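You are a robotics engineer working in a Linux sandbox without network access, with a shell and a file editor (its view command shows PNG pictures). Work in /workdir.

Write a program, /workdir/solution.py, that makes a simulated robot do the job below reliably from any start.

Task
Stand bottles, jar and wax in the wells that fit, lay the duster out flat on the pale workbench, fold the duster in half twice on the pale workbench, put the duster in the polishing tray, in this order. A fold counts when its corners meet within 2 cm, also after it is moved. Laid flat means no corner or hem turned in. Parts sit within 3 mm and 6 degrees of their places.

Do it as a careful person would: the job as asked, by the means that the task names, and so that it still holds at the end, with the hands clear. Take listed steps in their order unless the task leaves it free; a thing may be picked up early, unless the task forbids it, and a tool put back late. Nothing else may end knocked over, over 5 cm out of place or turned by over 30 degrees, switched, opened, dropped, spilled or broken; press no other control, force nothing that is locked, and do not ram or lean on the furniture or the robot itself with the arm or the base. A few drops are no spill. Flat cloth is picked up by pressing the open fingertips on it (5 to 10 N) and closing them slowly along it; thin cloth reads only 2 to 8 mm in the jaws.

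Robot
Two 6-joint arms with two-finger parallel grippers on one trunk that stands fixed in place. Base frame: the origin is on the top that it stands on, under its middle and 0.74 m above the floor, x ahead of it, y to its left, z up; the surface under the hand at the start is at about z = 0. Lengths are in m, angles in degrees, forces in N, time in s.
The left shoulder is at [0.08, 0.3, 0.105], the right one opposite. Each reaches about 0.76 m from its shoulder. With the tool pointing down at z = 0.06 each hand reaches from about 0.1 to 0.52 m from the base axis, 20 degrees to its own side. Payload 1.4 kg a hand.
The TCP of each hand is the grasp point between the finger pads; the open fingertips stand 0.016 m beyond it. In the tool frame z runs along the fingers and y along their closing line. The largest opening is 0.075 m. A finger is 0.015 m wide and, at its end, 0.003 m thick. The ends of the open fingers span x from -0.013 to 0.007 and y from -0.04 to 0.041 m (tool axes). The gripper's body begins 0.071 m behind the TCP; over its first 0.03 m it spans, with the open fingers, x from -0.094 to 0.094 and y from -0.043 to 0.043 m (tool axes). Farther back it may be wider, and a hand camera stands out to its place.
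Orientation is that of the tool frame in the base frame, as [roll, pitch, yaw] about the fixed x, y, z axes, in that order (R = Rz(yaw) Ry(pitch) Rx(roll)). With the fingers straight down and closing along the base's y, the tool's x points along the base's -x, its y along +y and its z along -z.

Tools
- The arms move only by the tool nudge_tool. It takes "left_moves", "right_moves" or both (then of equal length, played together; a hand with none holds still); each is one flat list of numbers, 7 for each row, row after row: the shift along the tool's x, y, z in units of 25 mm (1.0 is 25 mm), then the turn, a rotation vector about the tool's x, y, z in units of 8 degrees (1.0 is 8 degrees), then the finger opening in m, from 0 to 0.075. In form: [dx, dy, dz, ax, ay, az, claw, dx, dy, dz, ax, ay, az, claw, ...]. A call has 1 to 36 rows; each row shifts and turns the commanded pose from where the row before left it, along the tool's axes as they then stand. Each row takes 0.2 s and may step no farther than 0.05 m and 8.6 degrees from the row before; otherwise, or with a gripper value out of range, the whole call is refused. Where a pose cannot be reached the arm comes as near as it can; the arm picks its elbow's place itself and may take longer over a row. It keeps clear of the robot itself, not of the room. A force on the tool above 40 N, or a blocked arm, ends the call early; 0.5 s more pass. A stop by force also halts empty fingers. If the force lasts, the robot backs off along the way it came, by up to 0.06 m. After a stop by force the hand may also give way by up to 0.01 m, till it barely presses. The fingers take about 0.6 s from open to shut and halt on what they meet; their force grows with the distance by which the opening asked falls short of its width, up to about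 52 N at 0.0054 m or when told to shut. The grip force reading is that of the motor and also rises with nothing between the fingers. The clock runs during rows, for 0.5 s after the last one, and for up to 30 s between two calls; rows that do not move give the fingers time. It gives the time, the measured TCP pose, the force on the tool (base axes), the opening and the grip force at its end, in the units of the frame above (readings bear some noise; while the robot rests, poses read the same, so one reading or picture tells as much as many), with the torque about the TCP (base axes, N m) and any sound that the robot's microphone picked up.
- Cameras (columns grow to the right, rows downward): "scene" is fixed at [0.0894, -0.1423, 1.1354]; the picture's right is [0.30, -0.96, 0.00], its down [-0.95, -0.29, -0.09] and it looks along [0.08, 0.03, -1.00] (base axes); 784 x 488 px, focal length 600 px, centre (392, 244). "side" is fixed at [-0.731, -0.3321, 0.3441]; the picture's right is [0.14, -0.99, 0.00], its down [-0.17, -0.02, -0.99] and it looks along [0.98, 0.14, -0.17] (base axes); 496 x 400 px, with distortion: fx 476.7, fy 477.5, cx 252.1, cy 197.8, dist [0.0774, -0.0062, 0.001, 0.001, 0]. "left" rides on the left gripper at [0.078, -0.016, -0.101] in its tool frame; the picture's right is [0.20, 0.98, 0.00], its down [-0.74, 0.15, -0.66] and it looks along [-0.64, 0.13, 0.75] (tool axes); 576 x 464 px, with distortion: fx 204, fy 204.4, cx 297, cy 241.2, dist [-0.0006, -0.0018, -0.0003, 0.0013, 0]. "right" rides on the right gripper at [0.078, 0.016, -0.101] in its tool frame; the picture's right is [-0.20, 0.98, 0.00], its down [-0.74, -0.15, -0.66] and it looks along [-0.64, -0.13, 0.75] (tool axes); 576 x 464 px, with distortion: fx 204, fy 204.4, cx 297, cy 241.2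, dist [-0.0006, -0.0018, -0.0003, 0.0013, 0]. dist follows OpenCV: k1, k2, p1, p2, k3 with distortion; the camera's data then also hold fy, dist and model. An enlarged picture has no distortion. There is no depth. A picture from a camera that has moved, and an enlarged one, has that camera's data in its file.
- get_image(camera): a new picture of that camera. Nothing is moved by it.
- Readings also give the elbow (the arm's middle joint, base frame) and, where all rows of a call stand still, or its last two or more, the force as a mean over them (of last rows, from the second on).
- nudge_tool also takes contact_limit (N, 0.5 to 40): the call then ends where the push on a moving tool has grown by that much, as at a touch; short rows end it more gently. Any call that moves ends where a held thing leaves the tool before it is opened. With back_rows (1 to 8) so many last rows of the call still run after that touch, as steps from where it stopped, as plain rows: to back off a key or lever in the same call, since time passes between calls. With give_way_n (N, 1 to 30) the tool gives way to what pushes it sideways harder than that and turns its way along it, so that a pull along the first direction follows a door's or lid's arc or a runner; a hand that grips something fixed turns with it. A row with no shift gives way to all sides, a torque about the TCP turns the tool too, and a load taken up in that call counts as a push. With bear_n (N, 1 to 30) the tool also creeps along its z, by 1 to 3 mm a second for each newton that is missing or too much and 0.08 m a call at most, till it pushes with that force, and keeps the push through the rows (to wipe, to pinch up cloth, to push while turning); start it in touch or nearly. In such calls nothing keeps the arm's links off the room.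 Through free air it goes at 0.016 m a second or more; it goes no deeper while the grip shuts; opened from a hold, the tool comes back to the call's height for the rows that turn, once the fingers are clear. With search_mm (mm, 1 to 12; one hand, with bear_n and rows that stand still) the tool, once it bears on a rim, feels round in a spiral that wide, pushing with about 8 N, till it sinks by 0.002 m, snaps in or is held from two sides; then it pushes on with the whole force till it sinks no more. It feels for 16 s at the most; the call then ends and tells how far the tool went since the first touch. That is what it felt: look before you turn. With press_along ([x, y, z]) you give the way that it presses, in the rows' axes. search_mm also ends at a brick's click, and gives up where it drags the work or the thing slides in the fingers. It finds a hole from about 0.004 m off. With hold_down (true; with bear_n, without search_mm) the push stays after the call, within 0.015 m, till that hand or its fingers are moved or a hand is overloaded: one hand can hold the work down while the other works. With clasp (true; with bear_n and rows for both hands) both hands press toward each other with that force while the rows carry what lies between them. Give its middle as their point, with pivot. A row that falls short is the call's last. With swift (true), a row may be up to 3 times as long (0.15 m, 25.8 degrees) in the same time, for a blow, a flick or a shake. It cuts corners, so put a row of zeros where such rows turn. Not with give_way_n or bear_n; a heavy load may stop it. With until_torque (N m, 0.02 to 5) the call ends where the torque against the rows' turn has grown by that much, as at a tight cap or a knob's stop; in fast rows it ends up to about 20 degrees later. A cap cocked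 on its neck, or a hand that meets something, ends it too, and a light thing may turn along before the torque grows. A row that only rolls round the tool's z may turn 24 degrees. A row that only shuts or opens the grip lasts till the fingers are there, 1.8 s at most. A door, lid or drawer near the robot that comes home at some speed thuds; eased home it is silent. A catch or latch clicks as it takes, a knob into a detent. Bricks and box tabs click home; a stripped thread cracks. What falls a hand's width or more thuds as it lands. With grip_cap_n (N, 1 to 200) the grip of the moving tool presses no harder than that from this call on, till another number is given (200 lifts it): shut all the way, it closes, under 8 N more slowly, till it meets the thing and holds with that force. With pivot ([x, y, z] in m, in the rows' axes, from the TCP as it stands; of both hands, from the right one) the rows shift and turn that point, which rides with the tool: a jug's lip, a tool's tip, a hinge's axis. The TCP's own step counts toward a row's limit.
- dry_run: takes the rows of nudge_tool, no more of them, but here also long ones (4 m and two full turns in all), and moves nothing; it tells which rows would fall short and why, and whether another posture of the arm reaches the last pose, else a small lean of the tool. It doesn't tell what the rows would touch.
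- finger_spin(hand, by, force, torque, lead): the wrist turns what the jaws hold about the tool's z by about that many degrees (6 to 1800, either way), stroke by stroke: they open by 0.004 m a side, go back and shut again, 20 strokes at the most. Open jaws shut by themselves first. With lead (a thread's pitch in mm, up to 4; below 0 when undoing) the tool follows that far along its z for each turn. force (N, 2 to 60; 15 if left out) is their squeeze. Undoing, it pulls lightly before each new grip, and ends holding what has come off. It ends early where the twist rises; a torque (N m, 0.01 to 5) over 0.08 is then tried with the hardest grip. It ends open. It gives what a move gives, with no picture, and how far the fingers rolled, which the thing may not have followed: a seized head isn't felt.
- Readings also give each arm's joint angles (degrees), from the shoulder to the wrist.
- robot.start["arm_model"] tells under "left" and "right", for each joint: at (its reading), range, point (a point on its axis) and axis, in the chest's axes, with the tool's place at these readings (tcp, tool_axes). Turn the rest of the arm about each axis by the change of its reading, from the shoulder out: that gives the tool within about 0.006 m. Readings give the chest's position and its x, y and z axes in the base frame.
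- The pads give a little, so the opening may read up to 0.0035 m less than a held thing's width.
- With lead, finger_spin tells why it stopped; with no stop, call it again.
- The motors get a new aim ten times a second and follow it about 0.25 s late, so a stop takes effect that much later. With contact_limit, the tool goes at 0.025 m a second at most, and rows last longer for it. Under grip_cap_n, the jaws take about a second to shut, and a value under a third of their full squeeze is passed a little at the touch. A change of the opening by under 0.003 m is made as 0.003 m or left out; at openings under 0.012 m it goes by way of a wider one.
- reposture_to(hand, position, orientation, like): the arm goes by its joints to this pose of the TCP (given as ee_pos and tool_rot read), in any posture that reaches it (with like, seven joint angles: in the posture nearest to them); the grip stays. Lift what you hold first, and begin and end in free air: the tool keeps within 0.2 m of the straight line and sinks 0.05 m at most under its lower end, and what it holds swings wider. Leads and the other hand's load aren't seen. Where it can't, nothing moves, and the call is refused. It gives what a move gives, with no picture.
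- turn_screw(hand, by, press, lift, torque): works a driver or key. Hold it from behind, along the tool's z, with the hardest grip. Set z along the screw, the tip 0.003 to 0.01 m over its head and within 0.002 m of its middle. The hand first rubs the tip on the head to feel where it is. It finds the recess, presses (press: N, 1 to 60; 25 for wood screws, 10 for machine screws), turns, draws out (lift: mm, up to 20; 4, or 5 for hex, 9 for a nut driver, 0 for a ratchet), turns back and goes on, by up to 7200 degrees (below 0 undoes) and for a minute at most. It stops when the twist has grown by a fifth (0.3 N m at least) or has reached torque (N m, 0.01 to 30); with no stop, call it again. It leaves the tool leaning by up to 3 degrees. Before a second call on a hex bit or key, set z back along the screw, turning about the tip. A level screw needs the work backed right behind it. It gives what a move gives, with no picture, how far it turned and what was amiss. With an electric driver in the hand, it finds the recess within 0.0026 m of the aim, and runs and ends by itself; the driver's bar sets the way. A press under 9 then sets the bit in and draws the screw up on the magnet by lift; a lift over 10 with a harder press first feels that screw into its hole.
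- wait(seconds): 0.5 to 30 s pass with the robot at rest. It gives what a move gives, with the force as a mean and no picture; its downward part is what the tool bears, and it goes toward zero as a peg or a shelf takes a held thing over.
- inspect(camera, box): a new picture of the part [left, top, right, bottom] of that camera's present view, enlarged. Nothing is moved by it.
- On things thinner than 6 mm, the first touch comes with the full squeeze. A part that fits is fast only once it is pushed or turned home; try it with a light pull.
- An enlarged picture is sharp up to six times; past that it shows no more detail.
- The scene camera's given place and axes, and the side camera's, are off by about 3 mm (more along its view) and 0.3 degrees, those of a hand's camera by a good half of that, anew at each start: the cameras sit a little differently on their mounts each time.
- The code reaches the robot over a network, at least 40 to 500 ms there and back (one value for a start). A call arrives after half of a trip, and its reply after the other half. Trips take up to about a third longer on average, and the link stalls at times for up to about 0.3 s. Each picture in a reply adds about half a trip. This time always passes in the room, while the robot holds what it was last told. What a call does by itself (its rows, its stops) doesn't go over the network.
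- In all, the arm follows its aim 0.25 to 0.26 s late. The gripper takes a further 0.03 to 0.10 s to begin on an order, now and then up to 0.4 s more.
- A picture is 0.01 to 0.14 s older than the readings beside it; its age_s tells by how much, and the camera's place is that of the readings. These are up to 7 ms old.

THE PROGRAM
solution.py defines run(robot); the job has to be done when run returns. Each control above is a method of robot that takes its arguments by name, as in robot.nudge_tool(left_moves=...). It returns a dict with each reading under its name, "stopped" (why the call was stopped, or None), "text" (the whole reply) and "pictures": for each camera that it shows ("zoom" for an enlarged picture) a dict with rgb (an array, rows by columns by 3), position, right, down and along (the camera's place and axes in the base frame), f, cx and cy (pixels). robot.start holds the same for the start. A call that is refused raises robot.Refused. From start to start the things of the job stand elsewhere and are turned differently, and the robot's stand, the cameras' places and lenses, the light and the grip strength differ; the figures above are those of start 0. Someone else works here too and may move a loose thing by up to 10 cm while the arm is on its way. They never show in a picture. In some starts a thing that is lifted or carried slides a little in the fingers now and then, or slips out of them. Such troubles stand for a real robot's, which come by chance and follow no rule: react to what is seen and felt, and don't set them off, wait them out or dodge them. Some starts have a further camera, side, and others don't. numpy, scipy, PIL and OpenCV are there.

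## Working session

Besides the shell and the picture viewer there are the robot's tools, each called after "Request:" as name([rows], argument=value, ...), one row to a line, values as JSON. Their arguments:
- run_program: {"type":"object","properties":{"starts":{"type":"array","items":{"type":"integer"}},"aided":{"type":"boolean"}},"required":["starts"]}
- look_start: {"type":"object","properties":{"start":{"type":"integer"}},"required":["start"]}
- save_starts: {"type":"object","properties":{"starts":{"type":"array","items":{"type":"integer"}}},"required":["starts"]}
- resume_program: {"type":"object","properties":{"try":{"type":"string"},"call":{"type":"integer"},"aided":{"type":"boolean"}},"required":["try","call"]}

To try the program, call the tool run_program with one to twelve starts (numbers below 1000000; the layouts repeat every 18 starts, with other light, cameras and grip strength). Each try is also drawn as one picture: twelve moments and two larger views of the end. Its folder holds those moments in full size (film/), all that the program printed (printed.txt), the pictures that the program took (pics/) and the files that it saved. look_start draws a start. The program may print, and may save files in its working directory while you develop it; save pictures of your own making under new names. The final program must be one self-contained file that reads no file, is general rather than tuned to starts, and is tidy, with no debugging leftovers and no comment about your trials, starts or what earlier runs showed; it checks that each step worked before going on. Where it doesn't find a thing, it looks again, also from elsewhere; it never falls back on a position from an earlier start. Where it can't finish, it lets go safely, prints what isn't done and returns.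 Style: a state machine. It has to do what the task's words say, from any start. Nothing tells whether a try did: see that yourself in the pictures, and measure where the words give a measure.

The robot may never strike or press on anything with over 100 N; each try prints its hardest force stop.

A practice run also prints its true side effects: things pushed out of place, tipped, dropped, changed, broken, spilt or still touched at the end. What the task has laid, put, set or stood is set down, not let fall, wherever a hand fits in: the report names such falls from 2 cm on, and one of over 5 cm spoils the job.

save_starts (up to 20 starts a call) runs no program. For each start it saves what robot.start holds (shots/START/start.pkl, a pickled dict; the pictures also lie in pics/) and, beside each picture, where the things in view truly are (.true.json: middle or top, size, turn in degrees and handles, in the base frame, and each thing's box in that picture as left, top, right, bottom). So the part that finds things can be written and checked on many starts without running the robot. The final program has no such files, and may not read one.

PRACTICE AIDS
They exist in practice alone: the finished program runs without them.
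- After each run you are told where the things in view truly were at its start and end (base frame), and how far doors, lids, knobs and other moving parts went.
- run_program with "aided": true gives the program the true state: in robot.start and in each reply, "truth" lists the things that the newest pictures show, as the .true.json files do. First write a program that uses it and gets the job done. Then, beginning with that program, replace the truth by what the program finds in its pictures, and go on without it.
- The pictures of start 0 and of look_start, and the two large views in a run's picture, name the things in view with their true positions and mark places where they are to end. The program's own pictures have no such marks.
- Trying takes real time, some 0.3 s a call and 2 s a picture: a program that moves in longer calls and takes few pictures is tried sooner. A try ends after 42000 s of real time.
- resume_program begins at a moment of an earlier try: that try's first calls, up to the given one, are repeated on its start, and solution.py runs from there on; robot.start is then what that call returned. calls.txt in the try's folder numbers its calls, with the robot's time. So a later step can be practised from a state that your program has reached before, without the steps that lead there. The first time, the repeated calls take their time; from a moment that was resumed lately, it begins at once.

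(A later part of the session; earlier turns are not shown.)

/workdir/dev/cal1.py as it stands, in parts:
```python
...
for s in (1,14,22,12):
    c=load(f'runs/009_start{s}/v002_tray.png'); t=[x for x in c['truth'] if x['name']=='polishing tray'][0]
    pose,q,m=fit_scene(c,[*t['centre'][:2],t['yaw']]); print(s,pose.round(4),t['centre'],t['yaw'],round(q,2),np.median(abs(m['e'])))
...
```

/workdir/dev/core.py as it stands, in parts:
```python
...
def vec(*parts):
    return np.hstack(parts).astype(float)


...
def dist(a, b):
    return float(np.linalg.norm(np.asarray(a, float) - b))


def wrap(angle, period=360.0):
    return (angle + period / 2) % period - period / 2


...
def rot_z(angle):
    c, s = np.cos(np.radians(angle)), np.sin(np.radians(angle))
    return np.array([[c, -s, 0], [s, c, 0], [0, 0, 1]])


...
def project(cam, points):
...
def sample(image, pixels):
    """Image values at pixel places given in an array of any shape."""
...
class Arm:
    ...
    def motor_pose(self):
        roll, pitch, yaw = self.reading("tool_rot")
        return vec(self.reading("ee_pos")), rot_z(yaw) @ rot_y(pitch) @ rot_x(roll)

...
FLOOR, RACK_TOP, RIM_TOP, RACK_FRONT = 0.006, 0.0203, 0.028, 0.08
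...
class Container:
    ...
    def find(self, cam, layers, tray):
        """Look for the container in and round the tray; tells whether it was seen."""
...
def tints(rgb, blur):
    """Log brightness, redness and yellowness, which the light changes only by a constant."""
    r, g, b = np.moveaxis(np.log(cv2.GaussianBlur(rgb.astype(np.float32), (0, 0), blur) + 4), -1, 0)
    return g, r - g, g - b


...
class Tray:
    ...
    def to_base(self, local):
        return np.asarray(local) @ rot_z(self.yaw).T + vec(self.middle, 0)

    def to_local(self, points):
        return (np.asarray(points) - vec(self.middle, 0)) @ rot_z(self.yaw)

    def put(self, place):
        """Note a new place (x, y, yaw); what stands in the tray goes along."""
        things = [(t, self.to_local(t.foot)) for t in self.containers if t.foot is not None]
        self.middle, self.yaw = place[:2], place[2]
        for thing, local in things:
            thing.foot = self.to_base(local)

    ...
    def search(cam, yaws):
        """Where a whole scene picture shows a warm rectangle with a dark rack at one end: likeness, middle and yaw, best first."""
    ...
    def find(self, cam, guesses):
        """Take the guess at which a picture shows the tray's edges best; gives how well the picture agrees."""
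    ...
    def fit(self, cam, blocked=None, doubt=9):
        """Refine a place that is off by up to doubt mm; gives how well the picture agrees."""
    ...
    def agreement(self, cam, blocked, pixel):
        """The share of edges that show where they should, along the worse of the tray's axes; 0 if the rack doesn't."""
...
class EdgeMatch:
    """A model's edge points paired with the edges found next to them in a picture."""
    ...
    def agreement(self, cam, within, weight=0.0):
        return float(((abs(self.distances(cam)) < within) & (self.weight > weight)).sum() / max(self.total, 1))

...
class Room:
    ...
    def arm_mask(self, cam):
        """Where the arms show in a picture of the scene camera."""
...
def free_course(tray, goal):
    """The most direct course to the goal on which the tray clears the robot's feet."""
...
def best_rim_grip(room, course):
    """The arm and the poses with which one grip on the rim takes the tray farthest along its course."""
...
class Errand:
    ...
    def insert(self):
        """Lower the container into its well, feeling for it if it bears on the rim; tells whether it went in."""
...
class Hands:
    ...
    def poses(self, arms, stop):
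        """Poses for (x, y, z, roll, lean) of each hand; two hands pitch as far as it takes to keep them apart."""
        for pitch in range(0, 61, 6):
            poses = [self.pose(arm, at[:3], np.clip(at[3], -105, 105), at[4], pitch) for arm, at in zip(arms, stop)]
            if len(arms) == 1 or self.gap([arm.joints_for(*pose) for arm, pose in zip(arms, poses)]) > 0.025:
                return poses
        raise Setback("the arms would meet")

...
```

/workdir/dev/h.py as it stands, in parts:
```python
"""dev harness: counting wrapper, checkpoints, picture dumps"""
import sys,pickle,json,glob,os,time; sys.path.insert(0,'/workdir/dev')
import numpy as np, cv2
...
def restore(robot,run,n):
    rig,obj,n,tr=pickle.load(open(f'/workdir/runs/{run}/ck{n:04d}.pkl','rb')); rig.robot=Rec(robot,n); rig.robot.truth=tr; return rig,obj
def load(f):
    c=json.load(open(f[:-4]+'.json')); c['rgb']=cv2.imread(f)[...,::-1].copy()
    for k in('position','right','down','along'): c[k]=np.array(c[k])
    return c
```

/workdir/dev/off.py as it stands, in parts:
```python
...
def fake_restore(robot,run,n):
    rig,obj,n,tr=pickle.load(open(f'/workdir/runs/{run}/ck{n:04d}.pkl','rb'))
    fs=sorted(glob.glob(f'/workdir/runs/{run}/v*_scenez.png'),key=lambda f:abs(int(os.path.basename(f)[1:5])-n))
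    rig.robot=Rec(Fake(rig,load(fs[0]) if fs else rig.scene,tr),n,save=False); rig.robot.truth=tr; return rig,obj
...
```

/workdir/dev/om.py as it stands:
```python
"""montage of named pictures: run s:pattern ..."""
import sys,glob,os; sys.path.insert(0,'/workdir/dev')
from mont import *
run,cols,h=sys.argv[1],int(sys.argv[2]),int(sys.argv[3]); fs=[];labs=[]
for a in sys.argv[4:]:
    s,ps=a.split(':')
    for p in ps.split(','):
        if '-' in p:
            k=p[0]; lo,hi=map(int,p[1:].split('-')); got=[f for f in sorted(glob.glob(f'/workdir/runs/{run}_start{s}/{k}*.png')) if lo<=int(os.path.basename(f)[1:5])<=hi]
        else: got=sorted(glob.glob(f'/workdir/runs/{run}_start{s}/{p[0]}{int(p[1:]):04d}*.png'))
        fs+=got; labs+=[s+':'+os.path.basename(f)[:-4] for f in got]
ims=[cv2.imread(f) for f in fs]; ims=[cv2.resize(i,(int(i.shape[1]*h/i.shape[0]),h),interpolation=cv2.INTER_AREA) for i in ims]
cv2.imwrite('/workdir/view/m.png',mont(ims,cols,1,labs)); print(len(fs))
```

```bash
cd /workdir; python3 dev/sq.py 152 72,73,74,77,78,79,80,81,83,84,85,86
```

```text
## 72 <park> <fetch> 205:.14 T 222:.28 G29 248:.25 G27 272:.32 i37 295:.49 i21 318:.68 i19 341:.76 O31 361:.71 O34 383:.72 h G30 409:.96[357,341,351,346]s20z1 W 420:.97[358,346,349,349]s22z1 O28 439:.63 h G31 464:.95[336,352,347,356]s22z16 W 475:.96[336,352,347,356]s15z21 W 486:.96[336,352,347,356]s15z20 O34 509:.73 h G29 535:.96[355,353,354,335]s9z1 <fold> <check> 553:.50 <fold2> 564:.49[359,175,348,174]s7g[4,35] <press> 614:.25[178,185,173,178]s9g37 <stow> 624:.26[178,185,175,178]s9g37 <stow> 632:.26[177,185,176,177]s9g38 REJ
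## 73 <park> <fetch> 200:.23 T 216:.21 G28 253:.25 i28 277:.30 i26 299:.40 i22 322:.56 i23 345:.61 i25 368:.76 O30 389:.42 h G31 423:.87 i27 445:.73 i21 467:.67 X(pinch took no) 488:.63 i24 512:.55 i35 539:.73 O34 560:.25 G33
## 74 <park> <fetch> 209:.09(part) T 227:.28 i22 249:.35 i17 273:.66 i29 297:.79 O34 318:.67 h G31 341:.95[342,349,355,340]s10z5 O33 364:.61 h G33 391:.94[332,350,351,349]s10z8 h O32 413:.65 h G34 439:.94[351,351,351,332]s21z6 O32 461:.56 h G31 486:.92[315,350,345,353]s14z11 O34 509:.67 h G32 534:.97[353,344,351,346]s8z8 <fold> 535:.97[344,353,346,353]s8z8 <check> 553:.50 <fold2> 564:.50[174,356,176,354]s5g[5,10] <press> 615:.25[176,177,175,174]s5g20 <stow> <stow> 634:.25[176,178,175,174]s4g20 <TRAY> 676:.24[175,174,176,171]s6g18(part) <return> 688:.24[175,174,175,172]s6g18(part) <return> 706:.25[175,177,177,177]s7g19
## 77 <park> <fetch> 198:.03 T 213:.26 G35 251:.61 i34 275:.88 O34 297:.54 h G33 327:.97[345,350,350,353]s6z6 <fold> <check> 345:.49 <fold2> 354:.49[173,355,176,358]s5g[2,3] <press> 407:.25[179,178,180,169]s5g8 <stow> 418:.25[178,178,180,169]s5g8 <stow> 426:.25[168,179,179,180]s6g9 <TRAY> 460:.25[175,177,183,174]s4g7 <return> 462:.25[175,177,183,174]s5g7 <return> 478:.25[176,174,179,183]s5g7
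## 78 <park> <fetch> 269:.16 T 284:.29 G31 313:.50 i33 336:.88 O33 357:.63 h G32 380:.94[350,349,353,330]s7z6 h X(pinch took no) 399:.96[348,346,354,341]s7z8 <fold> 400:.96[348,347,354,341]s7z8 <check> 417:.49 <fold2> 426:.49[170,353,176,356]s5g[2,3] <press> 477:.25[178,175,178,176]s5g9 <stow> 488:.25[178,174,178,177]s5g9 <stow> 498:.25[176,176,179,176]s4g9 <TRAY> 532:.25[174,179,180,178]s5g8 <return> 534:.25[174,179,180,177]s5g8 <return> 549:.25[177,179,181,176]s5g8
## 79 <park> <fetch> 197:.15(part) T 214:.21 G37 246:.43 X(pinch took no) 265:.44 X(pinch took no) 284:.43 X(pinch took no) i20 326:.80 X(pinch took no) 345:.79 O33 368:.71 h G32 393:.94[348,346,352,334]s9z1 h O33 415:.59 G34 440:.97[351,347,351,353]s17z18 W 450:.98[351,347,351,353]s9z15 <fold> <check> 470:.49 <fold2> 479:.49[173,354,175,354]s5g[16,18] <press> 533:.25[176,176,178,172]s4g11 <stow> 542:.25[176,176,178,173]s3g11 <stow> 551:.25[171,175,177,177]s4g11 <TRAY> 586:.25[172,179,179,176]s5g6 <return> <return> 603:.25[174,175,178,175]s5g6
## 80 <park> <fetch> 189:.11 T 206:.28 i25 231:.53 i29 257:.86 X(pinch took no) O33 297:.59 h G31 322:.95[344,350,342,350]s6z10 O33 343:.61 h G32 367:.97[354,350,350,347]s10z1 <fold> <check> 385:.50 <fold2> 394:.49[174,352,176,354]s4g[2,4] <press> 449:.25[176,175,173,183]s7g14 <stow> <stow> 469:.25[174,173,183,176]s7g15 <TRAY> 503:.23[181,118,182,192]s34g15 <return> 506:.23[182,116,182,193]s35g15 <return> 523:.23[169,152,182,175]s4g14
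## 81 <park> X(tray is not) <park> X(tray is not) <park> X(tray is not) <park> X(tray is not) <park> X(tray is not) <park> X(tray is not) <park> X(tray is not) <park> X(tray is not) <park> X(tray is not) <park> X(tray is not)
## 83 <park> <fetch> 203:.16 T 218:.21 i18 238:.31 i19 261:.29 i13 287:.52 i23 310:.66 i27 335:.68 X(pinch took no) 355:.64 G26 382:.68 i28 405:.78 i27 425:.72 i23 i27 470:.71 i26 492:.63 i22 514:.60 i24 537:.62 i27
## 84 <park> <fetch> 188:.14 T 203:.30 T 218:.18 i22 245:.21 i25 266:.24 G28 292:.33 G30 318:.40 i37 343:.36 i32 371:.86 O34 393:.73 h G31 415:.94[350,349,354,328]s10z11 O31 437:.68 h G32 458:.96[340,350,344,356]s7z4 <fold> 459:.96[340,351,344,356]s7z4 <check> 474:.49 <fold2> 483:.49[356,176,355,172]s6g[4,7] <press> 533:.25[175,186,174,176]s10g14 <stow> 542:.25[175,186,174,176]s9g15 REJ
## 85 <park> <fetch> 232:.13(part) T X(fingers met something) <fetch> 244:.34 T 262:.30 i17 286:.65 i33 308:.88 O34 327:.64 h G33 350:.95[323,356,348,355]s6z2 h O32 371:.56 G33 395:.99[354,348,355,356]s6z6 <fold> <check> 413:.50 <fold2> 423:.50[356,173,357,176]s5g[3,9] <fold2> 444:.50[356,176,353,175]s3g[3,9] <fold2> 466:.50[356,176,356,175]s4g[4,8] <fold2> 488:.50[356,176,356,174]s4g[3,8] <fold2> 496:.50[175,351,177,356]s4g[4,8] <fold2> 518:.50[356,176,354,176]s4g[4,9] <fold2> 538:.50[176,353,175,356]s4g[4,9] 540:.50 i31 563:.49 i34 593:.73 i26 617:.74 O30
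## 86 <park> <fetch> 212:.24 T 227:.15 T 244:.19 <fetch> T 261:.16 G28 295:.36 i24 318:.65 i27 i25 367:.70 i29 390:.88 O34 413:.73 h G32 438:.95[343,343,354,346]s8z5 h O31 459:.71 h G33 485:.94[335,352,345,347]s10z12 h O33 511:.71 h G31 535:.97[346,349,347,353]s14z11 W 545:.97[346,349,347,353]s10z10 <fold> <check> 563:.49 <fold2> 575:.50[357,173,357,176]s5g[7,18] <press> 624:.25[176,174,175,176]s3g10 <stow> 634:.25[176,175,175,176]s3g10 <stow> 643:.25[176,176,174,178]s3g9 <stow> 651:.25[178,176,176,174]s3g9 <TRAY> 688:.24[174,174,175,175]s5g8 <return> 690:.24[174,174,175,175]s6g8 <return> 704:.25[178,176,176,176]s5g8
```

```bash
cd /workdir; grep -n -A12 "== park_tray" runs/152_start81/log.txt | head -30 | cut -c1-200; ls runs/152_start81 | grep -E "^v02[0-9]{2}.*png" | tr '\n' ' '; sed -n 172,248p parts/40_room.py; sed -n 136,283p parts/30_tray.py
```

```text
36:204 == park_tray t=364 wall 389 cpu 25
37-218    ! stopped in row 4 (right hand): the held thing left the tool; the commanded pose is now the measured one
38-227    ! stopped in row 3 (right hand): the force on the tool changed by as much as was asked; the commanded pose now lies on the row's line, as far along as the tool got
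39-238    ! stopped in row 3 (right hand): the force on the tool changed by as much as was asked; the commanded pose now lies on the row's line, as far along as the tool got
40-247    ! stopped in row 2 (right hand): the force on the tool changed by as much as was asked; the commanded pose now lies on the row's line, as far along as the tool got
41-257    ! stopped in row 3 (right hand): the force on the tool changed by as much as was asked; the commanded pose now lies on the row's line, as far along as the tool got
42-266    ! stopped in row 3 (right hand): the force on the tool changed by as much as was asked; the commanded pose now lies on the row's line, as far along as the tool got
43-292   XX Setback('the tray is not to be seen') < find_tray < slide_tray < park_tray
44:292 == park_tray t=524 wall 544 cpu 41
45-301    ! stopped in row 3 (right hand): the force on the tool changed by as much as was asked; the commanded pose now lies on the row's line, as far along as the tool got
46-326   XX Setback('the tray is not to be seen') < find_tray < slide_tray < park_tray
47:326 == park_tray t=592 wall 606 cpu 47
48-335    ! stopped in row 2 (right hand): the force on the tool changed by as much as was asked; the commanded pose now lies on the row's line, as far along as the tool got
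49-344    ! stopped in row 3 (right hand): the force on the tool changed by as much as was asked; the commanded pose now lies on the row's line, as far along as the tool got
50-354    ! stopped in row 3 (right hand): the force on the tool changed by as much as was asked; the commanded pose now lies on the row's line, as far along as the tool got
51-379   XX Setback('the tray is not to be seen') < find_tray < slide_tray < park_tray
52:379 == park_tray t=695 wall 702 cpu 58
53-403   XX Setback('the tray is not to be seen') < find_tray < park_tray
54:403 == park_tray t=745 wall 750 cpu 63
55-427   XX Setback('the tray is not to be seen') < find_tray < park_tray
56:427 == park_tray t=791 wall 793 cpu 68
57-438    ! stopped in row 2 (right hand): the force on the tool changed by as much as was asked; the commanded pose now lies on the row's line, as far along as the tool got
58-448    ! stopped in row 3 (right hand): the force on the tool changed by as much as was asked; the commanded pose now lies on the row's line, as far along as the tool got
59-457    ! stopped in row 2 (right hand): the force on the tool changed by as much as was asked; the commanded pose now lies on the row's line, as far along as the tool got
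60-466    ! stopped in row 2 (right hand): the force on the tool changed by as much as was asked; the commanded pose now lies on the row's line, as far along as the tool got
61-491   XX Setback('the tray is not to be seen') < find_tray < slide_tray < park_tray
62:491 == park_tray t=909 wall 909 cpu 81
63-500    ! stopped in row 3 (right hand): the force on the tool changed by as much as was asked; the commanded pose now lies on the row's line, as far along as the tool got
64-511    ! stopped in row 2 (right hand): the force on the tool changed by as much as was asked; the commanded pose now lies on the row's line, as far along as the tool got
65-536   XX Setback('the tray is not to be seen') < find_tray < slide_tray < park_tray
v0204_scenez.png v0205_scene.png v0206_scenez.png v0220_scenez.png v0221_scene.png v0222_scenez.png v0231_scenez.png v0232_scene.png v0233_scenez.png v0242_scenez.png v0243_scene.png v0244_scenez.png v0251_scenez.png v0252_scene.png v0253_scenez.png v0261_scenez.png v0262_scene.png v0263_scenez.png v0270_scenez.png v0271_scene.png v0272_scenez.png v0275_left.png v0278_left.png v0282_left.png v0286_right.png v0289_right.png v0292_right.png v0295_scenez.png v0296_scene.png v0297_scenez.png     pixels = project(cam, points)
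    size = np.array(cam["rgb"].shape[1::-1])
    u, v = (pixels / size).T
    return in_picture(cam, pixels, 10) & ((v < 0.46) | ((abs(u - 0.5) > 0.27) & (v < 0.62)))


def look_at(room, arm, points):
    """A picture of the points by a hand camera, from where it sees most of them and steeply."""
    views = []
    for q in room.random.uniform([-110, -40, 30, 0, -70, -100], [110, 50, 120, 78, 70, 100], (3000, 6)):
        cam = hand_camera_at(arm, q)
        steepness = unit(cam["position"] - points.mean(0))[2]
        views.append((in_hand_view(cam, points).mean() + 0.5 * steepness, q))
    for _, q in sorted(views, key=lambda view: -view[0]):
        if arm.true_pose(q)[0][2] > 0.15 and room.clearance(arm, q, others=False) > 0.04:
            room.make_way(arm, [q])
            if room.route(arm, q, 0.02):
                room.travel(arm, q, OPEN)
                cam = hand_picture(room.rig, arm)
                room.survey(cam)
                return cam
    raise Setback(f"the {arm.name} hand has nowhere to look from")


def tray_views(room, arm, count):
    """Postures, as unlike each other as can be, from which the hand camera sees the tray well."""
    tray, random = room.tray, room.random
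    wells = np.array([tray.well(thing) for thing in tray.containers])
    views = []
    for _ in range(6000):
        p = vec(random.uniform(0.1, 0.55), arm.side * random.uniform(-0.12, 0.38), random.uniform(0.11, 0.22))
        bearing = arm.bearing(p)
        R = leaning(bearing + random.uniform(-110, 110), random.uniform(0, 40), bearing + random.uniform(-50, 50))
        q = arm.joints_for(p, R)
        if slack(q) < 4:
            continue
        cam = hand_camera_at(arm, q)
        if (in_hand_view(cam, wells).sum() >= 3 and in_hand_view(cam, tray.outline()).sum() >= 2
                and dist(cam["position"], vec(tray.middle, 0)) < 0.42 and room.clearance(arm, q, others=False) > 0.045):
            views.append((dist(cam["position"], wells.mean(0)), q))
    views = [q for _, q in sorted(views, key=lambda v: v[0])[:max(len(views) // 2, 3 * count)]]
    chosen = views[:1]
    while len(chosen) < min(count, len(views)):
        chosen.append(max(views, key=lambda q: min(dist(q, other) for other in chosen)))
    order = chosen[:1]
    while len(order) < len(chosen):
        order.append(min((q for q in chosen if not any(q is o for o in order)), key=lambda q: dist(q, order[-1])))
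    return order


def sight_tray(room, arm):
    """Locate the hand camera by the tray, and learn from that."""
    cam, q = room.rig.picture(arm.name), arm.motor_joints()
    unsure = len(arm.sightings) < 3
    spread = vec([12] * 3, [3] * 3) if unsure else vec([5] * 3, [1.2] * 3)
    seen, covariance, agreement = room.tray.locate_camera(arm.true_camera(cam, q), arm.pose()[0] + 0.1 * UP,
                                                          spread, unsure)
    if agreement > 0.5:
        arm.learn(cam, q, seen, covariance)
        room.survey(seen)


def calibrate(room, arm):
    """Show the tray to the hand camera from several postures and fit the arm's errors; tells whether they fit."""
    arm.sightings, arm.errors = [], 0 * arm.errors
    for q in tray_views(room, arm, 9):
        room.make_way(arm, [q])
        if room.route(arm, q, 0.04):
            room.travel(arm, q, OPEN)
            arm.hold()
            sight_tray(room, arm)
    misfit = abs(arm.misfit(arm.errors))[len(arm.errors):]
    arm.calibrated = len(arm.sightings) >= 5 and np.median(misfit) < 1.5
    if not arm.calibrated:
        arm.errors = 0 * arm.errors
    return arm.calibrated

        return np.linalg.norm(np.maximum(abs(local) - TRAY_HALF, 0), axis=-1)

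    def in_the_way(self, places):
        """Whether rim or rack stand at any of the places, so that fingers would take hold of them."""
        local = (places - self.middle) @ rot_z(self.yaw)[:2, :2]
        on_floor = (abs(local) < TRAY_INNER - 0.012).all(1) & (local[:, 1] < RACK_FRONT - 0.012)
        return not (on_floor.all() or (self.gap(places) > 0.01).all())

    def find_containers(self, cam):
        """Note where the containers stand; gives those that the picture does not show."""
        layers = np.dstack(tints(cam["rgb"], 0.6))
        floor = sample(layers, project(cam, self.to_base(patch((-0.108, -0.148), (0.108, 0.075), 25) + FLOOR * UP)))
        layers -= np.median(floor[floor[:, 2] < np.percentile(floor[:, 2], 15) + 0.15], 0)
        return [thing for thing in self.containers if not thing.find(cam, layers, self)]

    def edges(self, eye):
        """The edges that show from the eye: points, normals, layers and senses, in the base frame."""
        eye_local, model = self.to_local(eye), Edges()
        ring = np.array([vec(toward(a), 0) for a in range(0, 360, 10)])

        def over_rim(points):
            return (abs(on_level(points, eye_local, RIM_TOP)[:, :2]) < TRAY_INNER - 0.003).all(1)

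        def straight(axis, at, z, ends, count):
            points = np.column_stack([np.full(count, at), np.linspace(*ends, count), np.full(count, z)])
            return points[:, [1, 0, 2]] if axis else points

        for thing in self.containers:
            top, bottom = (vec(thing.well, z) + thing.well_radius * ring for z in (RACK_TOP, FLOOR))
            past = [np.linalg.norm(on_level(p, eye_local, z)[:, :2] - thing.well, axis=1) - thing.well_radius
                    for p, z in ((top, FLOOR), (bottom, RACK_TOP))]
            model.add(top, ring, 0, np.sign(past[0]), (abs(past[0]) > 0.003) & over_rim(top))
            model.add(bottom, ring, 0, -1, (past[1] < -0.003) & over_rim(bottom))
        front = straight(1, RACK_FRONT, RACK_TOP if eye_local[1] > RACK_FRONT else FLOOR, (-0.1, 0.1), 30)
        model.add(front, [0, -1, 0], 0, 1, over_rim(front))
        for axis, sign in itertools.product((0, 1), (-1, 1)):
            normal, out = sign * np.eye(3)[axis], sign * eye_local[axis]
            if (axis, sign) != (1, -1):
                ends, count = ((-0.1, 0.1), 30) if axis else ((0.09, 0.143), 10)
                z = RACK_TOP if out < TRAY_INNER[axis] else 0.026
                model.add(straight(axis, sign * TRAY_INNER[axis], z, ends, count), normal, 0, 1)
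            span = TRAY_HALF[1 - axis] - 0.015
            z = 0.0236 if out < TRAY_HALF[axis] else 0.005
            model.add(straight(axis, sign * (TRAY_HALF[axis] + 0.0004), z, (-span, span), 32), normal, 1, -1)
        points, normals, layers, senses, visible = model.arrays()
        points, normals = self.to_base(points), normals @ rot_z(self.yaw).T
        for thing in self.containers:
            if thing.foot is not None:
                visible = visible & ~hidden_by(points, eye, thing.foot, thing.radius + 0.005, thing.height + 0.003)
        return points[visible], normals[visible], layers[visible], senses[visible]

    @staticmethod
    def search(cam, yaws):
        """Where a whole scene picture shows a warm rectangle with a dark rack at one end: likeness, middle and yaw, best first."""
        grid = Grid([-0.05, -0.55], [0.75, 0.55], 0.004)
        rgb, seen = grid.picture(cam, 0.015)
        light, red, yellow = tints(rgb, 0.8)
        wood = seen & (yellow > np.percentile(yellow[seen], 45))
        warm = np.clip((red - np.median(red[wood])) / 0.1, -0.3, 1) * seen
        rack = np.clip((np.median(light[wood]) - light) / 0.5, 0, 1) * np.clip(warm, 0, 1)
        cells = (np.moveaxis(np.indices((113, 113)), 0, -1) - 56) * grid.cell
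        rough = []
        for yaw in yaws:
            local = cells @ rot_z(yaw)[:2, :2]
            inside = (abs(local) < TRAY_HALF).all(-1)
            around = (abs(local) < TRAY_HALF + 0.025).all(-1) & ~inside
            end = inside & (local[..., 1] > RACK_FRONT)
            score = sum(cv2.filter2D(layer.astype(np.float32), -1, (a / a.sum() - b / b.sum()).astype(np.float32))
                        for layer, a, b in ((warm, inside, around), (rack, end, inside & ~end)))
            rough.append((score.max(), grid.place(np.unravel_index(score.argmax(), score.shape)), yaw))
        distinct = []
        for guess in sorted(rough, key=lambda guess: -guess[0]):
            if all(abs(wrap(guess[2] - other[2])) > 25 for other in distinct):
                distinct.append(guess)
        return distinct

    def find(self, cam, guesses):
        """Take the guess at which a picture shows the tray's edges best; gives how well the picture agrees."""
        fits = []
        for (likeness, middle, yaw), rack_hidden in itertools.product(guesses, (0, 0.02, 0.04, 0.06)):
            self.put(vec(middle + rack_hidden * toward(yaw + 90), yaw))
            fits.append((likeness, self.fit(cam, doubt=14), self.middle, self.yaw))
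        _, agreement, *place = max(fits, key=lambda fit: fit[0] * fit[1])
        self.put(vec(*place))
        return agreement

    def fit(self, cam, blocked=None, doubt=9):
        """Refine a place that is off by up to doubt mm; gives how well the picture agrees."""
        pixel = cam["f"] / dist(cam["position"], vec(self.middle, 0)) / 1000
        for reach in (doubt, 9, 5, 3, 1.5, 1):
            found = EdgeMatch(cam, self.edges(cam["position"]), max(reach * pixel, 2), blocked)
            if found.count < 40:
                return 0.0
            pivot = vec(self.middle, 0)
            fit = least_squares(lambda x: found.misfit(nudged(cam, vec(x[:2], 0, 0, 0, x[2]), pivot)), np.zeros(3),
                                loss="cauchy", f_scale=max(0.5, reach * pixel / 5))
            self.put(vec(self.middle - fit.x[:2] / 1000, self.yaw - fit.x[2]))
        return self.agreement(cam, blocked, pixel)

    def agreement(self, cam, blocked, pixel):
        """The share of edges that show where they should, along the worse of the tray's axes; 0 if the rack doesn't."""
        light = tints(cam["rgb"], 1)[0]
        rack, floor = (np.median(sample(light, project(cam, self.to_base(
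            [vec(x, y, z) for x in np.linspace(-0.1, 0.1, 21) for y in ys]))))
            for ys, z in (((0.087, 0.147), RACK_TOP), ((-0.087, -0.145), FLOOR)))
        edges = self.edges(cam["position"])
        lengthwise = abs(edges[1] @ rot_z(self.yaw))[:, 0] > 0.7
        matches = [EdgeMatch(cam, [part[group] for part in edges], max(4 * pixel, 2), blocked) for group in (lengthwise, ~lengthwise)]
        return min(match.agreement(cam, max(1.0, 2 * pixel), 0.15) for match in matches) * (floor - rack > 0.12)

    def locate_camera(self, cam, pivot, spread, search):
        """Where a hand camera truly was, from the tray's edges: camera, covariance and agreement."""
        blocked = finger_mask(cam["rgb"])
        results = []
        for change in self.likely_turns(cam, pivot, blocked) if search else [np.zeros(6)]:
            for reach in (8, 5, 3, 2):
                now = nudged(cam, change, pivot)
                found = EdgeMatch(now, self.edges(now["position"]), reach, blocked)
                if found.count < 25:
                    break
                fit = least_squares(lambda x: vec(found.misfit(nudged(cam, x, pivot)), 0.4 * x / spread), change,
                                    loss="cauchy", f_scale=max(0.4, reach / 5))
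                change = fit.x
            else:
                now = nudged(cam, change, pivot)
                at_camera = np.eye(6)
                at_camera[:3, 3:] = np.radians(1000) * np.cross(np.eye(3), now["position"] - pivot).T
                covariance = at_camera @ np.linalg.inv(fit.jac.T @ fit.jac) @ at_camera.T * 0.5
                results.append((now, covariance, found.agreement(now, 0.8)))
        return max(results, key=lambda r: r[2], default=(cam, None, 0.0))

    def likely_turns(self, cam, pivot, blocked):
        """The few turns of a camera that bring the model's edges nearest to the picture's."""
        points, normals, layers, senses = self.edges(cam["position"])
        across = image_normals(cam, points, normals)
        steps = np.arange(-7.5, 7.6, 1.5)
        changes = np.array([vec(0, 0, 0, turn) for turn in itertools.product(steps, repeat=3)])
        pixels = np.array([project(nudged(cam, x, pivot), points) for x in changes])
        image = edge_layers(cam["rgb"], 2.5)
        jump = (sample(image, pixels + 3 * across) - sample(image, pixels - 3 * across))[:, np.arange(len(points)), layers]
        usable = in_picture(cam, pixels, 3) & (sample(blocked, pixels) == 0)
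        chosen = []
        for k in np.argsort(-(np.clip(jump * senses, -0.3, 0.3) * usable).sum(1)):
            if all(abs(changes[k] - other).max() > 2 for other in chosen):
                chosen.append(changes[k])
                if len(chosen) == 4:
                    break
        return chosen
```

```bash
cd /workdir; cat parts/50_slide.py
```

```text
# ----------------------------------------------------------- sliding the tray

RIM_SPOTS = ([(vec(side * 0.1166, y), 90) for side in (-1, 1) for y in (-0.13, -0.09, -0.04, 0.0, 0.04)]
             + [(vec(x, -0.1566), 0) for x in (-0.08, 0.0, 0.08)])


def tray_from_above(room):
    """Measure the tray's place with the scene camera; gives the enlarged picture, or None."""
    rig, tray = room.rig, room.tray
    for again in (False, True):
        if again:
            believed, scene = vec(tray.middle, tray.yaw), rig.picture("scene")
            if tray.find(scene, tray.search(scene, tray.yaw + np.arange(-51, 52, 3))) < 0.25:
                tray.put(believed)
                break
        points = tray.to_base(patch((-0.13, -0.17), (0.13, 0.17)))
        room.clear_view(points)
        view = rig.close_up("scene", rig.scene, np.vstack([tray.outline(0.02), tray.outline(0, 0.1)]))
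        blocked, believed = room.arm_mask(view), vec(tray.middle, tray.yaw)
        pixels = project(view, points)
        shown = in_picture(view, pixels) & (sample(blocked, pixels) == 0)
        if shown.mean() > 0.55 and tray.fit(view, blocked, 20) > (0.3 if again else 0.48):
            return view
        tray.put(believed)
    return None


def find_tray(room):
    """Measure the tray's place, from above or else with a hand camera; gives the picture."""
    view, tray = tray_from_above(room), room.tray
    if view is not None:
        return view
    for arm in sorted((a for a in room.rig.arms if a.calibrated), key=lambda a: -a.radius(tray.middle)):
        for q in tray_views(room, arm, 3):
            room.travel(arm, q, OPEN)
            view, believed = hand_picture(room.rig, arm), vec(tray.middle, tray.yaw)
            if tray.fit(view, finger_mask(view["rgb"]), 20) > 0.45:
                return view
            tray.put(believed)
    raise Setback("the tray is not to be seen")


def tray_course(tray, stops):
    """Places (x, y, yaw) of the tray, a small step apart, on its way through the stops."""
    course = [vec(tray.middle, tray.yaw)]
    for stop in stops:
        start = course[-1]
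        move = vec(stop[:2] - start[:2], wrap(stop[2] - start[2]))
        count = int(max(1, np.linalg.norm(move[:2]) / 0.012, abs(move[2]) / 3))
        course += [start + move * k / count for k in range(1, count + 1)]
    return course


def free_course(tray, goal):
    """The most direct course to the goal on which the tray clears the robot's feet."""
    feet = np.array([vec(0.1, side * y) for side in (1, -1) for y in np.linspace(0.2, 0.4, 9)]
                    + [0.05 * toward(angle) for angle in range(-90, 91, 30)])

    def gap(place):
        return np.linalg.norm(np.maximum(abs((feet - place[:2]) @ rot_z(place[2])[:2, :2]) - TRAY_HALF, 0), axis=1).min()

    out, back = (vec(max(place[0], 0.29), np.clip(place[1], -0.08, 0.08)) for place in (tray.middle, goal))
    for stops in ([], [vec(out, tray.yaw)], [vec(back, goal[2])], [vec(out, tray.yaw), vec(back, goal[2])]):
        course = tray_course(tray, [*stops, goal])
        straight_at_sides = all(abs(place[1]) < 0.2 or abs(wrap(place[2] - 90, 180)) < 10 for place in course[3:])
        if straight_at_sides and min(map(gap, course)) > min(gap(course[0]), gap(goal), 0.02) - 0.004:
            break
    return course


def rim_pose(place, spot, yaw, lean):
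    R = rot_z(place[2]) @ leaning(yaw, lean, yaw)
    return vec(place[:2], 0) + rot_z(place[2]) @ vec(spot, 0.012) - R @ FINGERTIP, R


def best_rim_grip(room, course):
    """The arm and the poses with which one grip on the rim takes the tray farthest along its course."""
    tray, best = room.tray, (0, None, [])
    for arm, (spot, along), flip, lean in itertools.product(room.rig.arms, RIM_SPOTS, (0, 180), (0, -15, 15, -30, 30)):
        poses, least = [], 90
        cramped = max(0.03 - np.linalg.norm(tray.cloth - spot, axis=1).min(), 0)
        for place in course:
            pose = rim_pose(place, spot, along + flip, lean)
            q = arm.joints_for(*pose)
            if min(slack(q), slack(arm.joints_for(pose[0] + 0.045 * UP, pose[1]))) < 3:
                break
            tray.put(place)
            if room.clearance(arm, q, 0.024, touching=True, others=False) < 0.006:
                break
            poses.append(pose)
            least = min(least, slack(q))
        score = len(poses) * (1 - 30 * cramped) + (min(least, 20) - abs(lean) / 3) / 40
        if len(poses) > 1 and score > best[0]:
            best = score, arm, poses
    tray.put(course[0])
    return best[1:]


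def slide_tray(room, goal, within=0.012):
    """Slide the tray by its rim to a place (x, y, yaw), turning it where there is room to."""
    rig, tray = room.rig, room.tray
    for _ in range(8):
        if dist(tray.middle, goal[:2]) < within and abs(wrap(goal[2] - tray.yaw)) < 300 * within:
            return
        course = free_course(tray, goal)
        arm, poses = best_rim_grip(room, course)
        if arm is None:
            raise Setback("no grip on the tray's rim is within reach")
        p, R = poses[0]
        room.make_way(arm, [arm.joints_for(*pose) for pose in poses[::4]])
        room.travel(arm, arm.joints_for(p + 0.045 * UP, R), 0.024)
        arm.settle(p + 0.03 * UP, R)
        if not arm.follow([(p, R)], step=0.01, contact_limit=15):
            arm.hold(0.0)
            if 0.003 < arm.reading("width") < 0.01:
                if not arm.follow(poses[1:], step=0.015):
                    arm.settle(*poses[-1])
                tray.put(course[np.argmin([dist(pose[0], arm.pose()[0]) for pose in poses])])
        arm.hold(0.024)
        arm.shift(0.04 * UP)
        find_tray(room)
    raise Setback("the tray did not get to its place")
```

```bash
cd /workdir; cat > dev/t75.py <<'EOF'
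import sys; sys.path.insert(0,'/workdir/dev')
from h import *
from core import *
d='/workdir/runs/152_start81'
job=pickle.load(open(d+'/ck0204.pkl','rb'))[0]; tray=job.tray
for f in sorted(glob.glob(d+'/v*_scenez.png'))[:26]:
    cam=load(f); T=[t for t in cam['truth'] if t['name']=='polishing tray' and 'centre' in t][0]
    yaw=[v for k,v in T.items() if 'yaw' in k or 'turn' in k][0]
    tray.put(vec(T['centre'][:2],yaw)); a=tray.fit(cam,np.zeros(cam['rgb'].shape[:2],np.uint8),20)
    px=cam["f"] / dist(cam["position"], vec(tray.middle, 0)) / 1000
    edges = tray.edges(cam["position"]); lw = abs(edges[1] @ rot_z(tray.yaw))[:, 0] > 0.7
    ms = [EdgeMatch(cam, [part[g] for part in edges], max(4 * px, 2), None) for g in (lw, ~lw)]
    print(f[-16:-11],'%.2f'%a,np.rint(1000*(tray.middle-T['centre'][:2])),'%.1f'%wrap(tray.yaw-yaw),T['centre'][:2],yaw,[round(m.agreement(cam,max(1,2*px),0.15),2) for m in ms])
EOF
dev/py dev/t75.py; sed -n 300,336p parts/30_tray.py; grep -n -A10 "^def edge_layers\|^def tints" parts/*.py | cut -d- -f3-; python3 dev/om.py 152 4 330 81:v204,v220,v222,v270,v275,v286,v289,v292
```

```text
v0002 0.88 [-4. 11.] -0.2 [0.243, -0.012] 29.0 [0.89, 0.9]
v0005 0.94 [-4. 11.] -0.2 [0.243, -0.012] 29.0 [0.89, 0.92]
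v0006 0.95 [-4. 11.] -0.2 [0.243, -0.012] 29.0 [0.91, 0.93]
v0035 0.94 [-4. 11.] -0.2 [0.243, -0.012] 29.0 [0.96, 0.96]
v0065 0.00 [-4. 11.] -0.2 [0.243, -0.012] 29.0 [0.93, 0.97]
v0072 0.89 [-4. 11.] -0.2 [0.243, -0.012] 29.0 [0.87, 0.92]
v0099 0.93 [-4. 11.] -0.2 [0.243, -0.012] 29.0 [0.93, 0.92]
v0127 0.91 [-4. 11.] -0.2 [0.243, -0.012] 29.0 [0.92, 0.92]
v0152 0.92 [-4. 11.] -0.2 [0.243, -0.012] 29.0 [0.88, 0.92]
v0177 0.92 [-4. 11.] -0.1 [0.243, -0.012] 29.0 [0.92, 0.9]
v0204 0.90 [-4. 11.] -0.2 [0.243, -0.012] 29.0 [0.96, 0.89]
v0206 0.88 [-4. 11.] -0.2 [0.243, -0.012] 29.0 [0.95, 0.98]
v0220 0.90 [-4. 12.] 0.1 [0.283, -0.205] 50.0 [0.95, 0.89]
v0222 0.86 [-4. 12.] 0.0 [0.283, -0.205] 50.0 [0.86, 0.91]
v0231 0.88 [-4. 12.] -0.0 [0.283, -0.205] 50.0 [0.95, 0.85]
v0233 0.94 [-4. 12.] 0.0 [0.283, -0.205] 50.0 [0.95, 0.89]
v0242 0.88 [-4. 12.] -0.0 [0.283, -0.205] 50.0 [0.97, 0.89]
v0244 0.90 [-4. 12.] 0.0 [0.283, -0.205] 50.0 [0.92, 0.95]
v0251 0.88 [-4. 12.] 0.0 [0.283, -0.205] 50.0 [0.91, 0.93]
v0253 0.89 [-4. 12.] -0.0 [0.283, -0.205] 50.0 [0.91, 0.89]
v0261 0.89 [-4. 12.] 0.0 [0.283, -0.205] 50.0 [0.97, 0.88]
v0263 0.93 [-4. 12.] -0.0 [0.283, -0.205] 50.0 [0.91, 0.9]
v0270 0.86 [-4. 12.] -0.0 [0.283, -0.205] 50.0 [0.88, 0.84]
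v0272 0.91 [-4. 12.] -0.0 [0.283, -0.205] 50.0 [0.92, 0.95]
v0295 0.85 [-4. 12.] -0.0 [0.283, -0.205] 50.0 [0.97, 0.9]
v0297 0.88 [-4. 12.] -0.0 [0.283, -0.205] 50.0 [0.92, 0.93]
    return across * np.sign(((project(cam, points + 1e-4 * normals) - pixels) * across).sum(1))[:, None]


def strongest_steps(profiles, offsets):
    """Place and size of the steepest rise in each profile, favouring the middle."""
    slope, offsets = profiles[:, 2:] - profiles[:, :-2], offsets[1:-1]
    k = np.clip((slope * np.exp(-0.5 * (offsets / offsets[-1]) ** 2)).argmax(1), 1, len(offsets) - 2)
    before, peak, after = (slope[np.arange(len(k)), k + d] for d in (-1, 0, 1))
    fine = 0.5 * (before - after) / np.minimum(before - 2 * peak + after, -1e-9)
    return offsets[k] + np.clip(fine, -1, 1) * (offsets[1] - offsets[0]), peak * (peak >= before) * (peak >= after)


class EdgeMatch:
    """A model's edge points paired with the edges found next to them in a picture."""

    def __init__(self, cam, edges, reach, blocked=None):
        pixels = project(cam, edges[0])
        usable = in_picture(cam, pixels, 3) & (True if blocked is None else sample(blocked, pixels) == 0)
        points, normals, layers, senses, pixels = (a[usable] for a in (*edges, pixels))
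        across = image_normals(cam, points, normals)
        offsets = np.arange(-reach - 1, reach + 1.01, 0.5)
        profiles = sample(edge_layers(cam["rgb"], max(0.9, reach / 4)), pixels[:, None] + offsets[:, None] * across[:, None])
        place, size = strongest_steps(profiles[np.arange(len(points)), :, layers] * senses[:, None], offsets)
        good = size > 0.012
        self.total, self.count = len(points), good.sum()
        self.points, self.across, self.pixels = points[good], across[good], (pixels + place[:, None] * across)[good]
        self.weight = (np.minimum(size / 0.06, 1) * np.where(layers == 1, 0.5, 1))[good]

    def distances(self, cam):
        return ((project(cam, self.points) - self.pixels) * self.across).sum(1)

    def misfit(self, cam):
        return self.distances(cam) * self.weight

    def agreement(self, cam, within, weight=0.0):
        return float(((abs(self.distances(cam)) < within) & (self.weight > weight)).sum() / max(self.total, 1))

parts/30_tray.py:64:def tints(rgb, blur):
    """Log brightness, redness and yellowness, which the light changes only by a constant."""
    r, g, b = np.moveaxis(np.log(cv2.GaussianBlur(rgb.astype(np.float32), (0, 0), blur) + 4), -1, 0)
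    return g, r - g, g - b


parts/30_tray.py:70:def edge_layers(rgb, blur):
    """The two images in which the tray's edges are sought: brightness and warmth."""
    light, red, yellow = tints(rgb, blur)
    return np.dstack([np.exp(light) / 100, 3 * red + 1.5 * yellow])


class Edges:
    """Points on a model's outlines, with normals, the layer that shows them and their sense."""

    def __init__(self):
        self.parts = []
8
```

View /workdir/view/m.png

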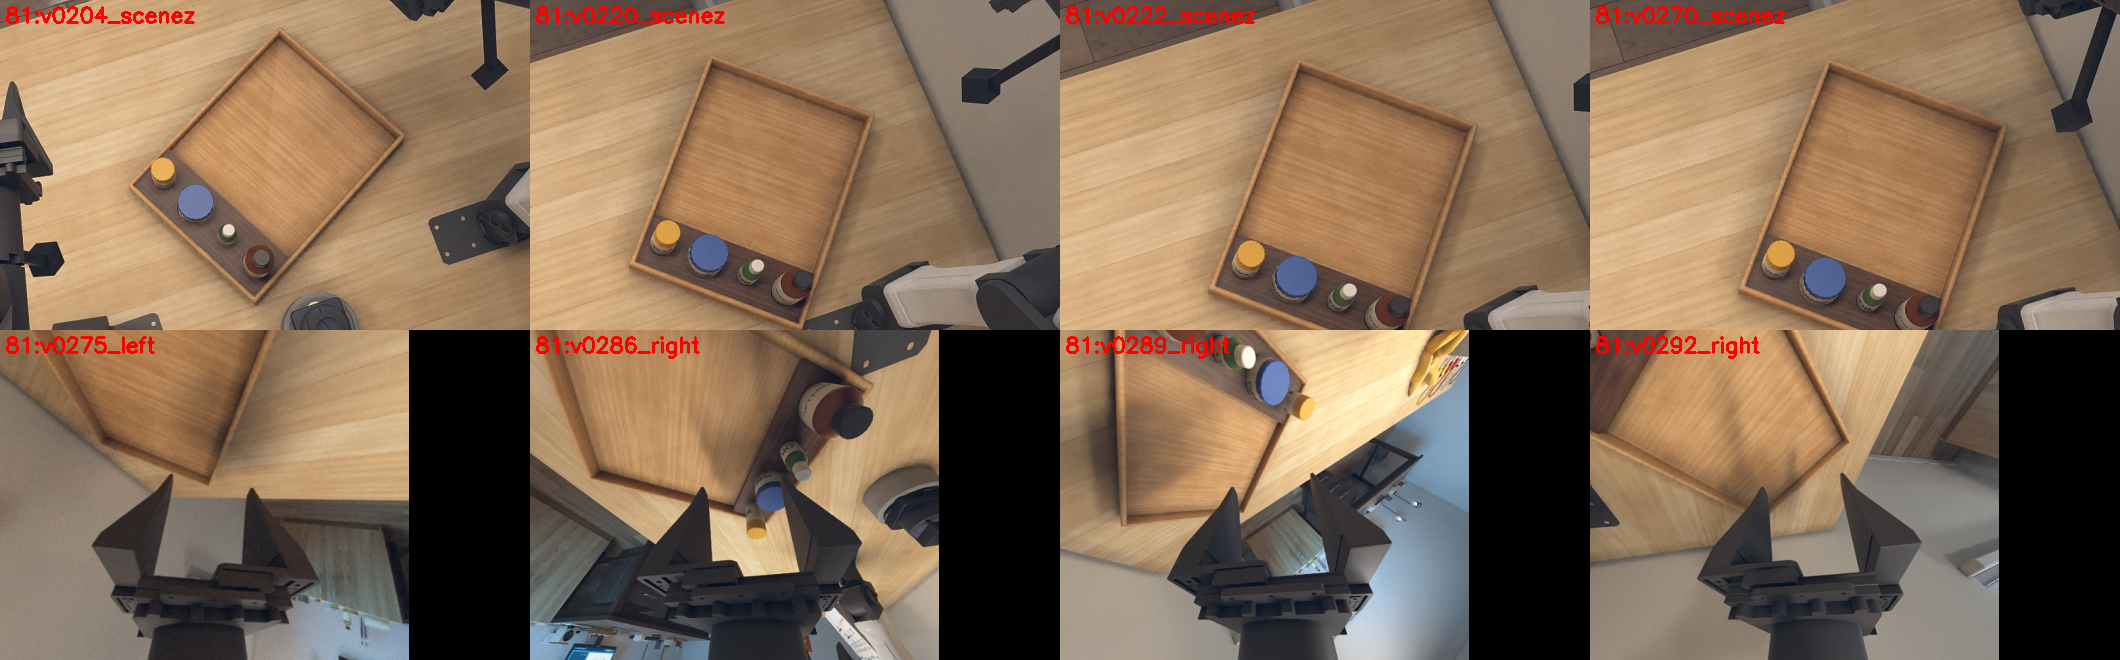

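```bash
cd /workdir; cat > dev/t76.py <<'EOF'
import sys; sys.path.insert(0,'/workdir/dev')
from h import *
from core import *
d='/workdir/runs/152_start81'
job=pickle.load(open(d+'/ck0204.pkl','rb'))[0]; tray=job.tray; room=job.room; room.open_side=1
course=free_course(tray,vec(0.28,-0.295,90)); arm,poses=best_rim_grip(room,course); print(len(course),len(poses),arm.name,tray.to_local(poses[0][0]),np.round(course[::5],2))
for n in(221,232,271,296):
    cam=load(d+f'/v{n:04d}_scene.png'); G=tray.search(cam,90+np.arange(-51,52,3)); print(n,[(round(float(g[0]),2),g[1],g[2]) for g in G]); print('  ',tray.find(cam,G),tray.middle,tray.yaw)
    v=load(d+f'/v{n+1:04d}_scenez.png'); job.rig.reply=v['r']
    for a in job.rig.arms: a.aim=a.motor_pose()
    b=room.arm_mask(v); print('  ',tray.fit(v,b,20),tray.middle,tray.yaw,b.mean())
for n in(292,326,379): t=pickle.load(open(d+f'/ck{n:04d}.pkl','rb'))[0].tray; print(t.middle,t.yaw)
for n in (65,220,222,231,242,270,272):
    cam=load(d+f'/v{n:04d}_scenez.png'); T=[t for t in cam['truth'] if t['name']=='polishing tray' and 'centre' in t][0]; tray.put(vec(T['centre'][:2],29 if n<200 else 50)); tray.fit(cam,None,20)
    light = tints(cam["rgb"], 1)[0]
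    print(n,[np.median(sample(light, project(cam, tray.to_base([vec(x, y, z) for x in np.linspace(-0.1, 0.1, 21) for y in ys])))) for ys, z in (((0.087, 0.147), RACK_TOP), ((-0.087, -0.145), FLOOR))])
EOF
dev/py dev/t76.py; sed -n 205,232p runs/152_start81/calls.txt | tr '\n' ';'; ls runs/152_start81/pics | head -3
```

```text
42 42 right [ 0.073 -0.157  0.027] [[ 0.24 -0.   28.85]
 [ 0.29 -0.01 31.9 ]
 [ 0.29 -0.02 47.19]
 [ 0.29 -0.04 62.48]
 [ 0.29 -0.06 77.77]
 [ 0.29 -0.09 90.  ]
 [ 0.29 -0.16 90.  ]
 [ 0.28 -0.22 90.  ]
 [ 0.28 -0.28 90.  ]]
221 [(0.89, array([ 0.334, -0.194]), np.int64(141)), (0.68, array([ 0.334, -0.218]), np.int64(114)), (0.66, array([ 0.466, -0.346]), np.int64(51)), (0.51, array([ 0.262, -0.178]), np.int64(87))]
   0.43661971830985913 [ 0.336 -0.189] 140.38423171244193
   0.30985915492957744 [ 0.335 -0.189] 140.3939468715564 0.037431519739043156
232 [(0.92, array([ 0.334, -0.194]), np.int64(141)), (0.72, array([ 0.466, -0.346]), np.int64(51)), (0.67, array([ 0.338, -0.218]), np.int64(114)), (0.52, array([ 0.386, -0.238]), np.int64(87))]
   0.4647887323943662 [ 0.336 -0.189] 140.3896155899218
   0.323943661971831 [ 0.335 -0.188] 140.4154462982671 0.06760988206758113
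271 [(0.92, array([ 0.334, -0.194]), np.int64(141)), (0.72, array([ 0.466, -0.346]), np.int64(51)), (0.67, array([ 0.338, -0.218]), np.int64(114)), (0.52, array([ 0.386, -0.238]), np.int64(87))]
   0.4225352112676056 [ 0.336 -0.189] 140.3891767463883
   0.2676056338028169 [ 0.335 -0.188] 140.44243775604846 0.06698258196721311
296 [(0.92, array([ 0.334, -0.194]), np.int64(141)), (0.68, array([ 0.466, -0.346]), np.int64(51)), (0.66, array([ 0.334, -0.218]), np.int64(114)), (0.52, array([ 0.262, -0.174]), np.int64(87))]
   0.3380281690140845 [ 0.336 -0.189] 140.4099135610648
   0.323943661971831 [ 0.335 -0.188] 140.39072921006164 0.13019613583138173
[ 0.336 -0.189] 140.4188043995337
[ 0.336 -0.189] 140.34385970424452
[ 0.336 -0.189] 140.37727877033626
65 [np.float32(4.6281586), np.float32(4.721834)]
220 [np.float32(4.3065243), np.float32(4.694718)]
222 [np.float32(4.325098), np.float32(4.7024174)]
231 [np.float32(4.317566), np.float32(4.690628)]
242 [np.float32(4.316277), np.float32(4.691346)]
270 [np.float32(4.311986), np.float32(4.693364)]
272 [np.float32(4.31874), np.float32(4.685226)]
205 364.9 s get_image;206 365.6 s inspect;207 368.9 s nudge_tool;208 370.1 s nudge_tool;209 372.2 s nudge_tool;210 373.5 s nudge_tool;211 381.7 s nudge_tool;212 383.7 s nudge_tool;213 385.0 s nudge_tool;214 386.1 s nudge_tool;215 387.2 s nudge_tool;216 388.9 s nudge_tool;217 390.1 s nudge_tool;218 391.8 s nudge_tool;219 395.5 s nudge_tool;220 395.9 s inspect;221 396.6 s get_image;222 398.6 s inspect;223 403.3 s nudge_tool;224 404.4 s nudge_tool;225 405.5 s nudge_tool;226 406.8 s nudge_tool;227 408.7 s nudge_tool;228 409.8 s nudge_tool;229 410.9 s nudge_tool;230 413.9 s nudge_tool;231 414.3 s inspect;232 415.1 s get_image;000_left.json
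000_left.png
000_right.json
```

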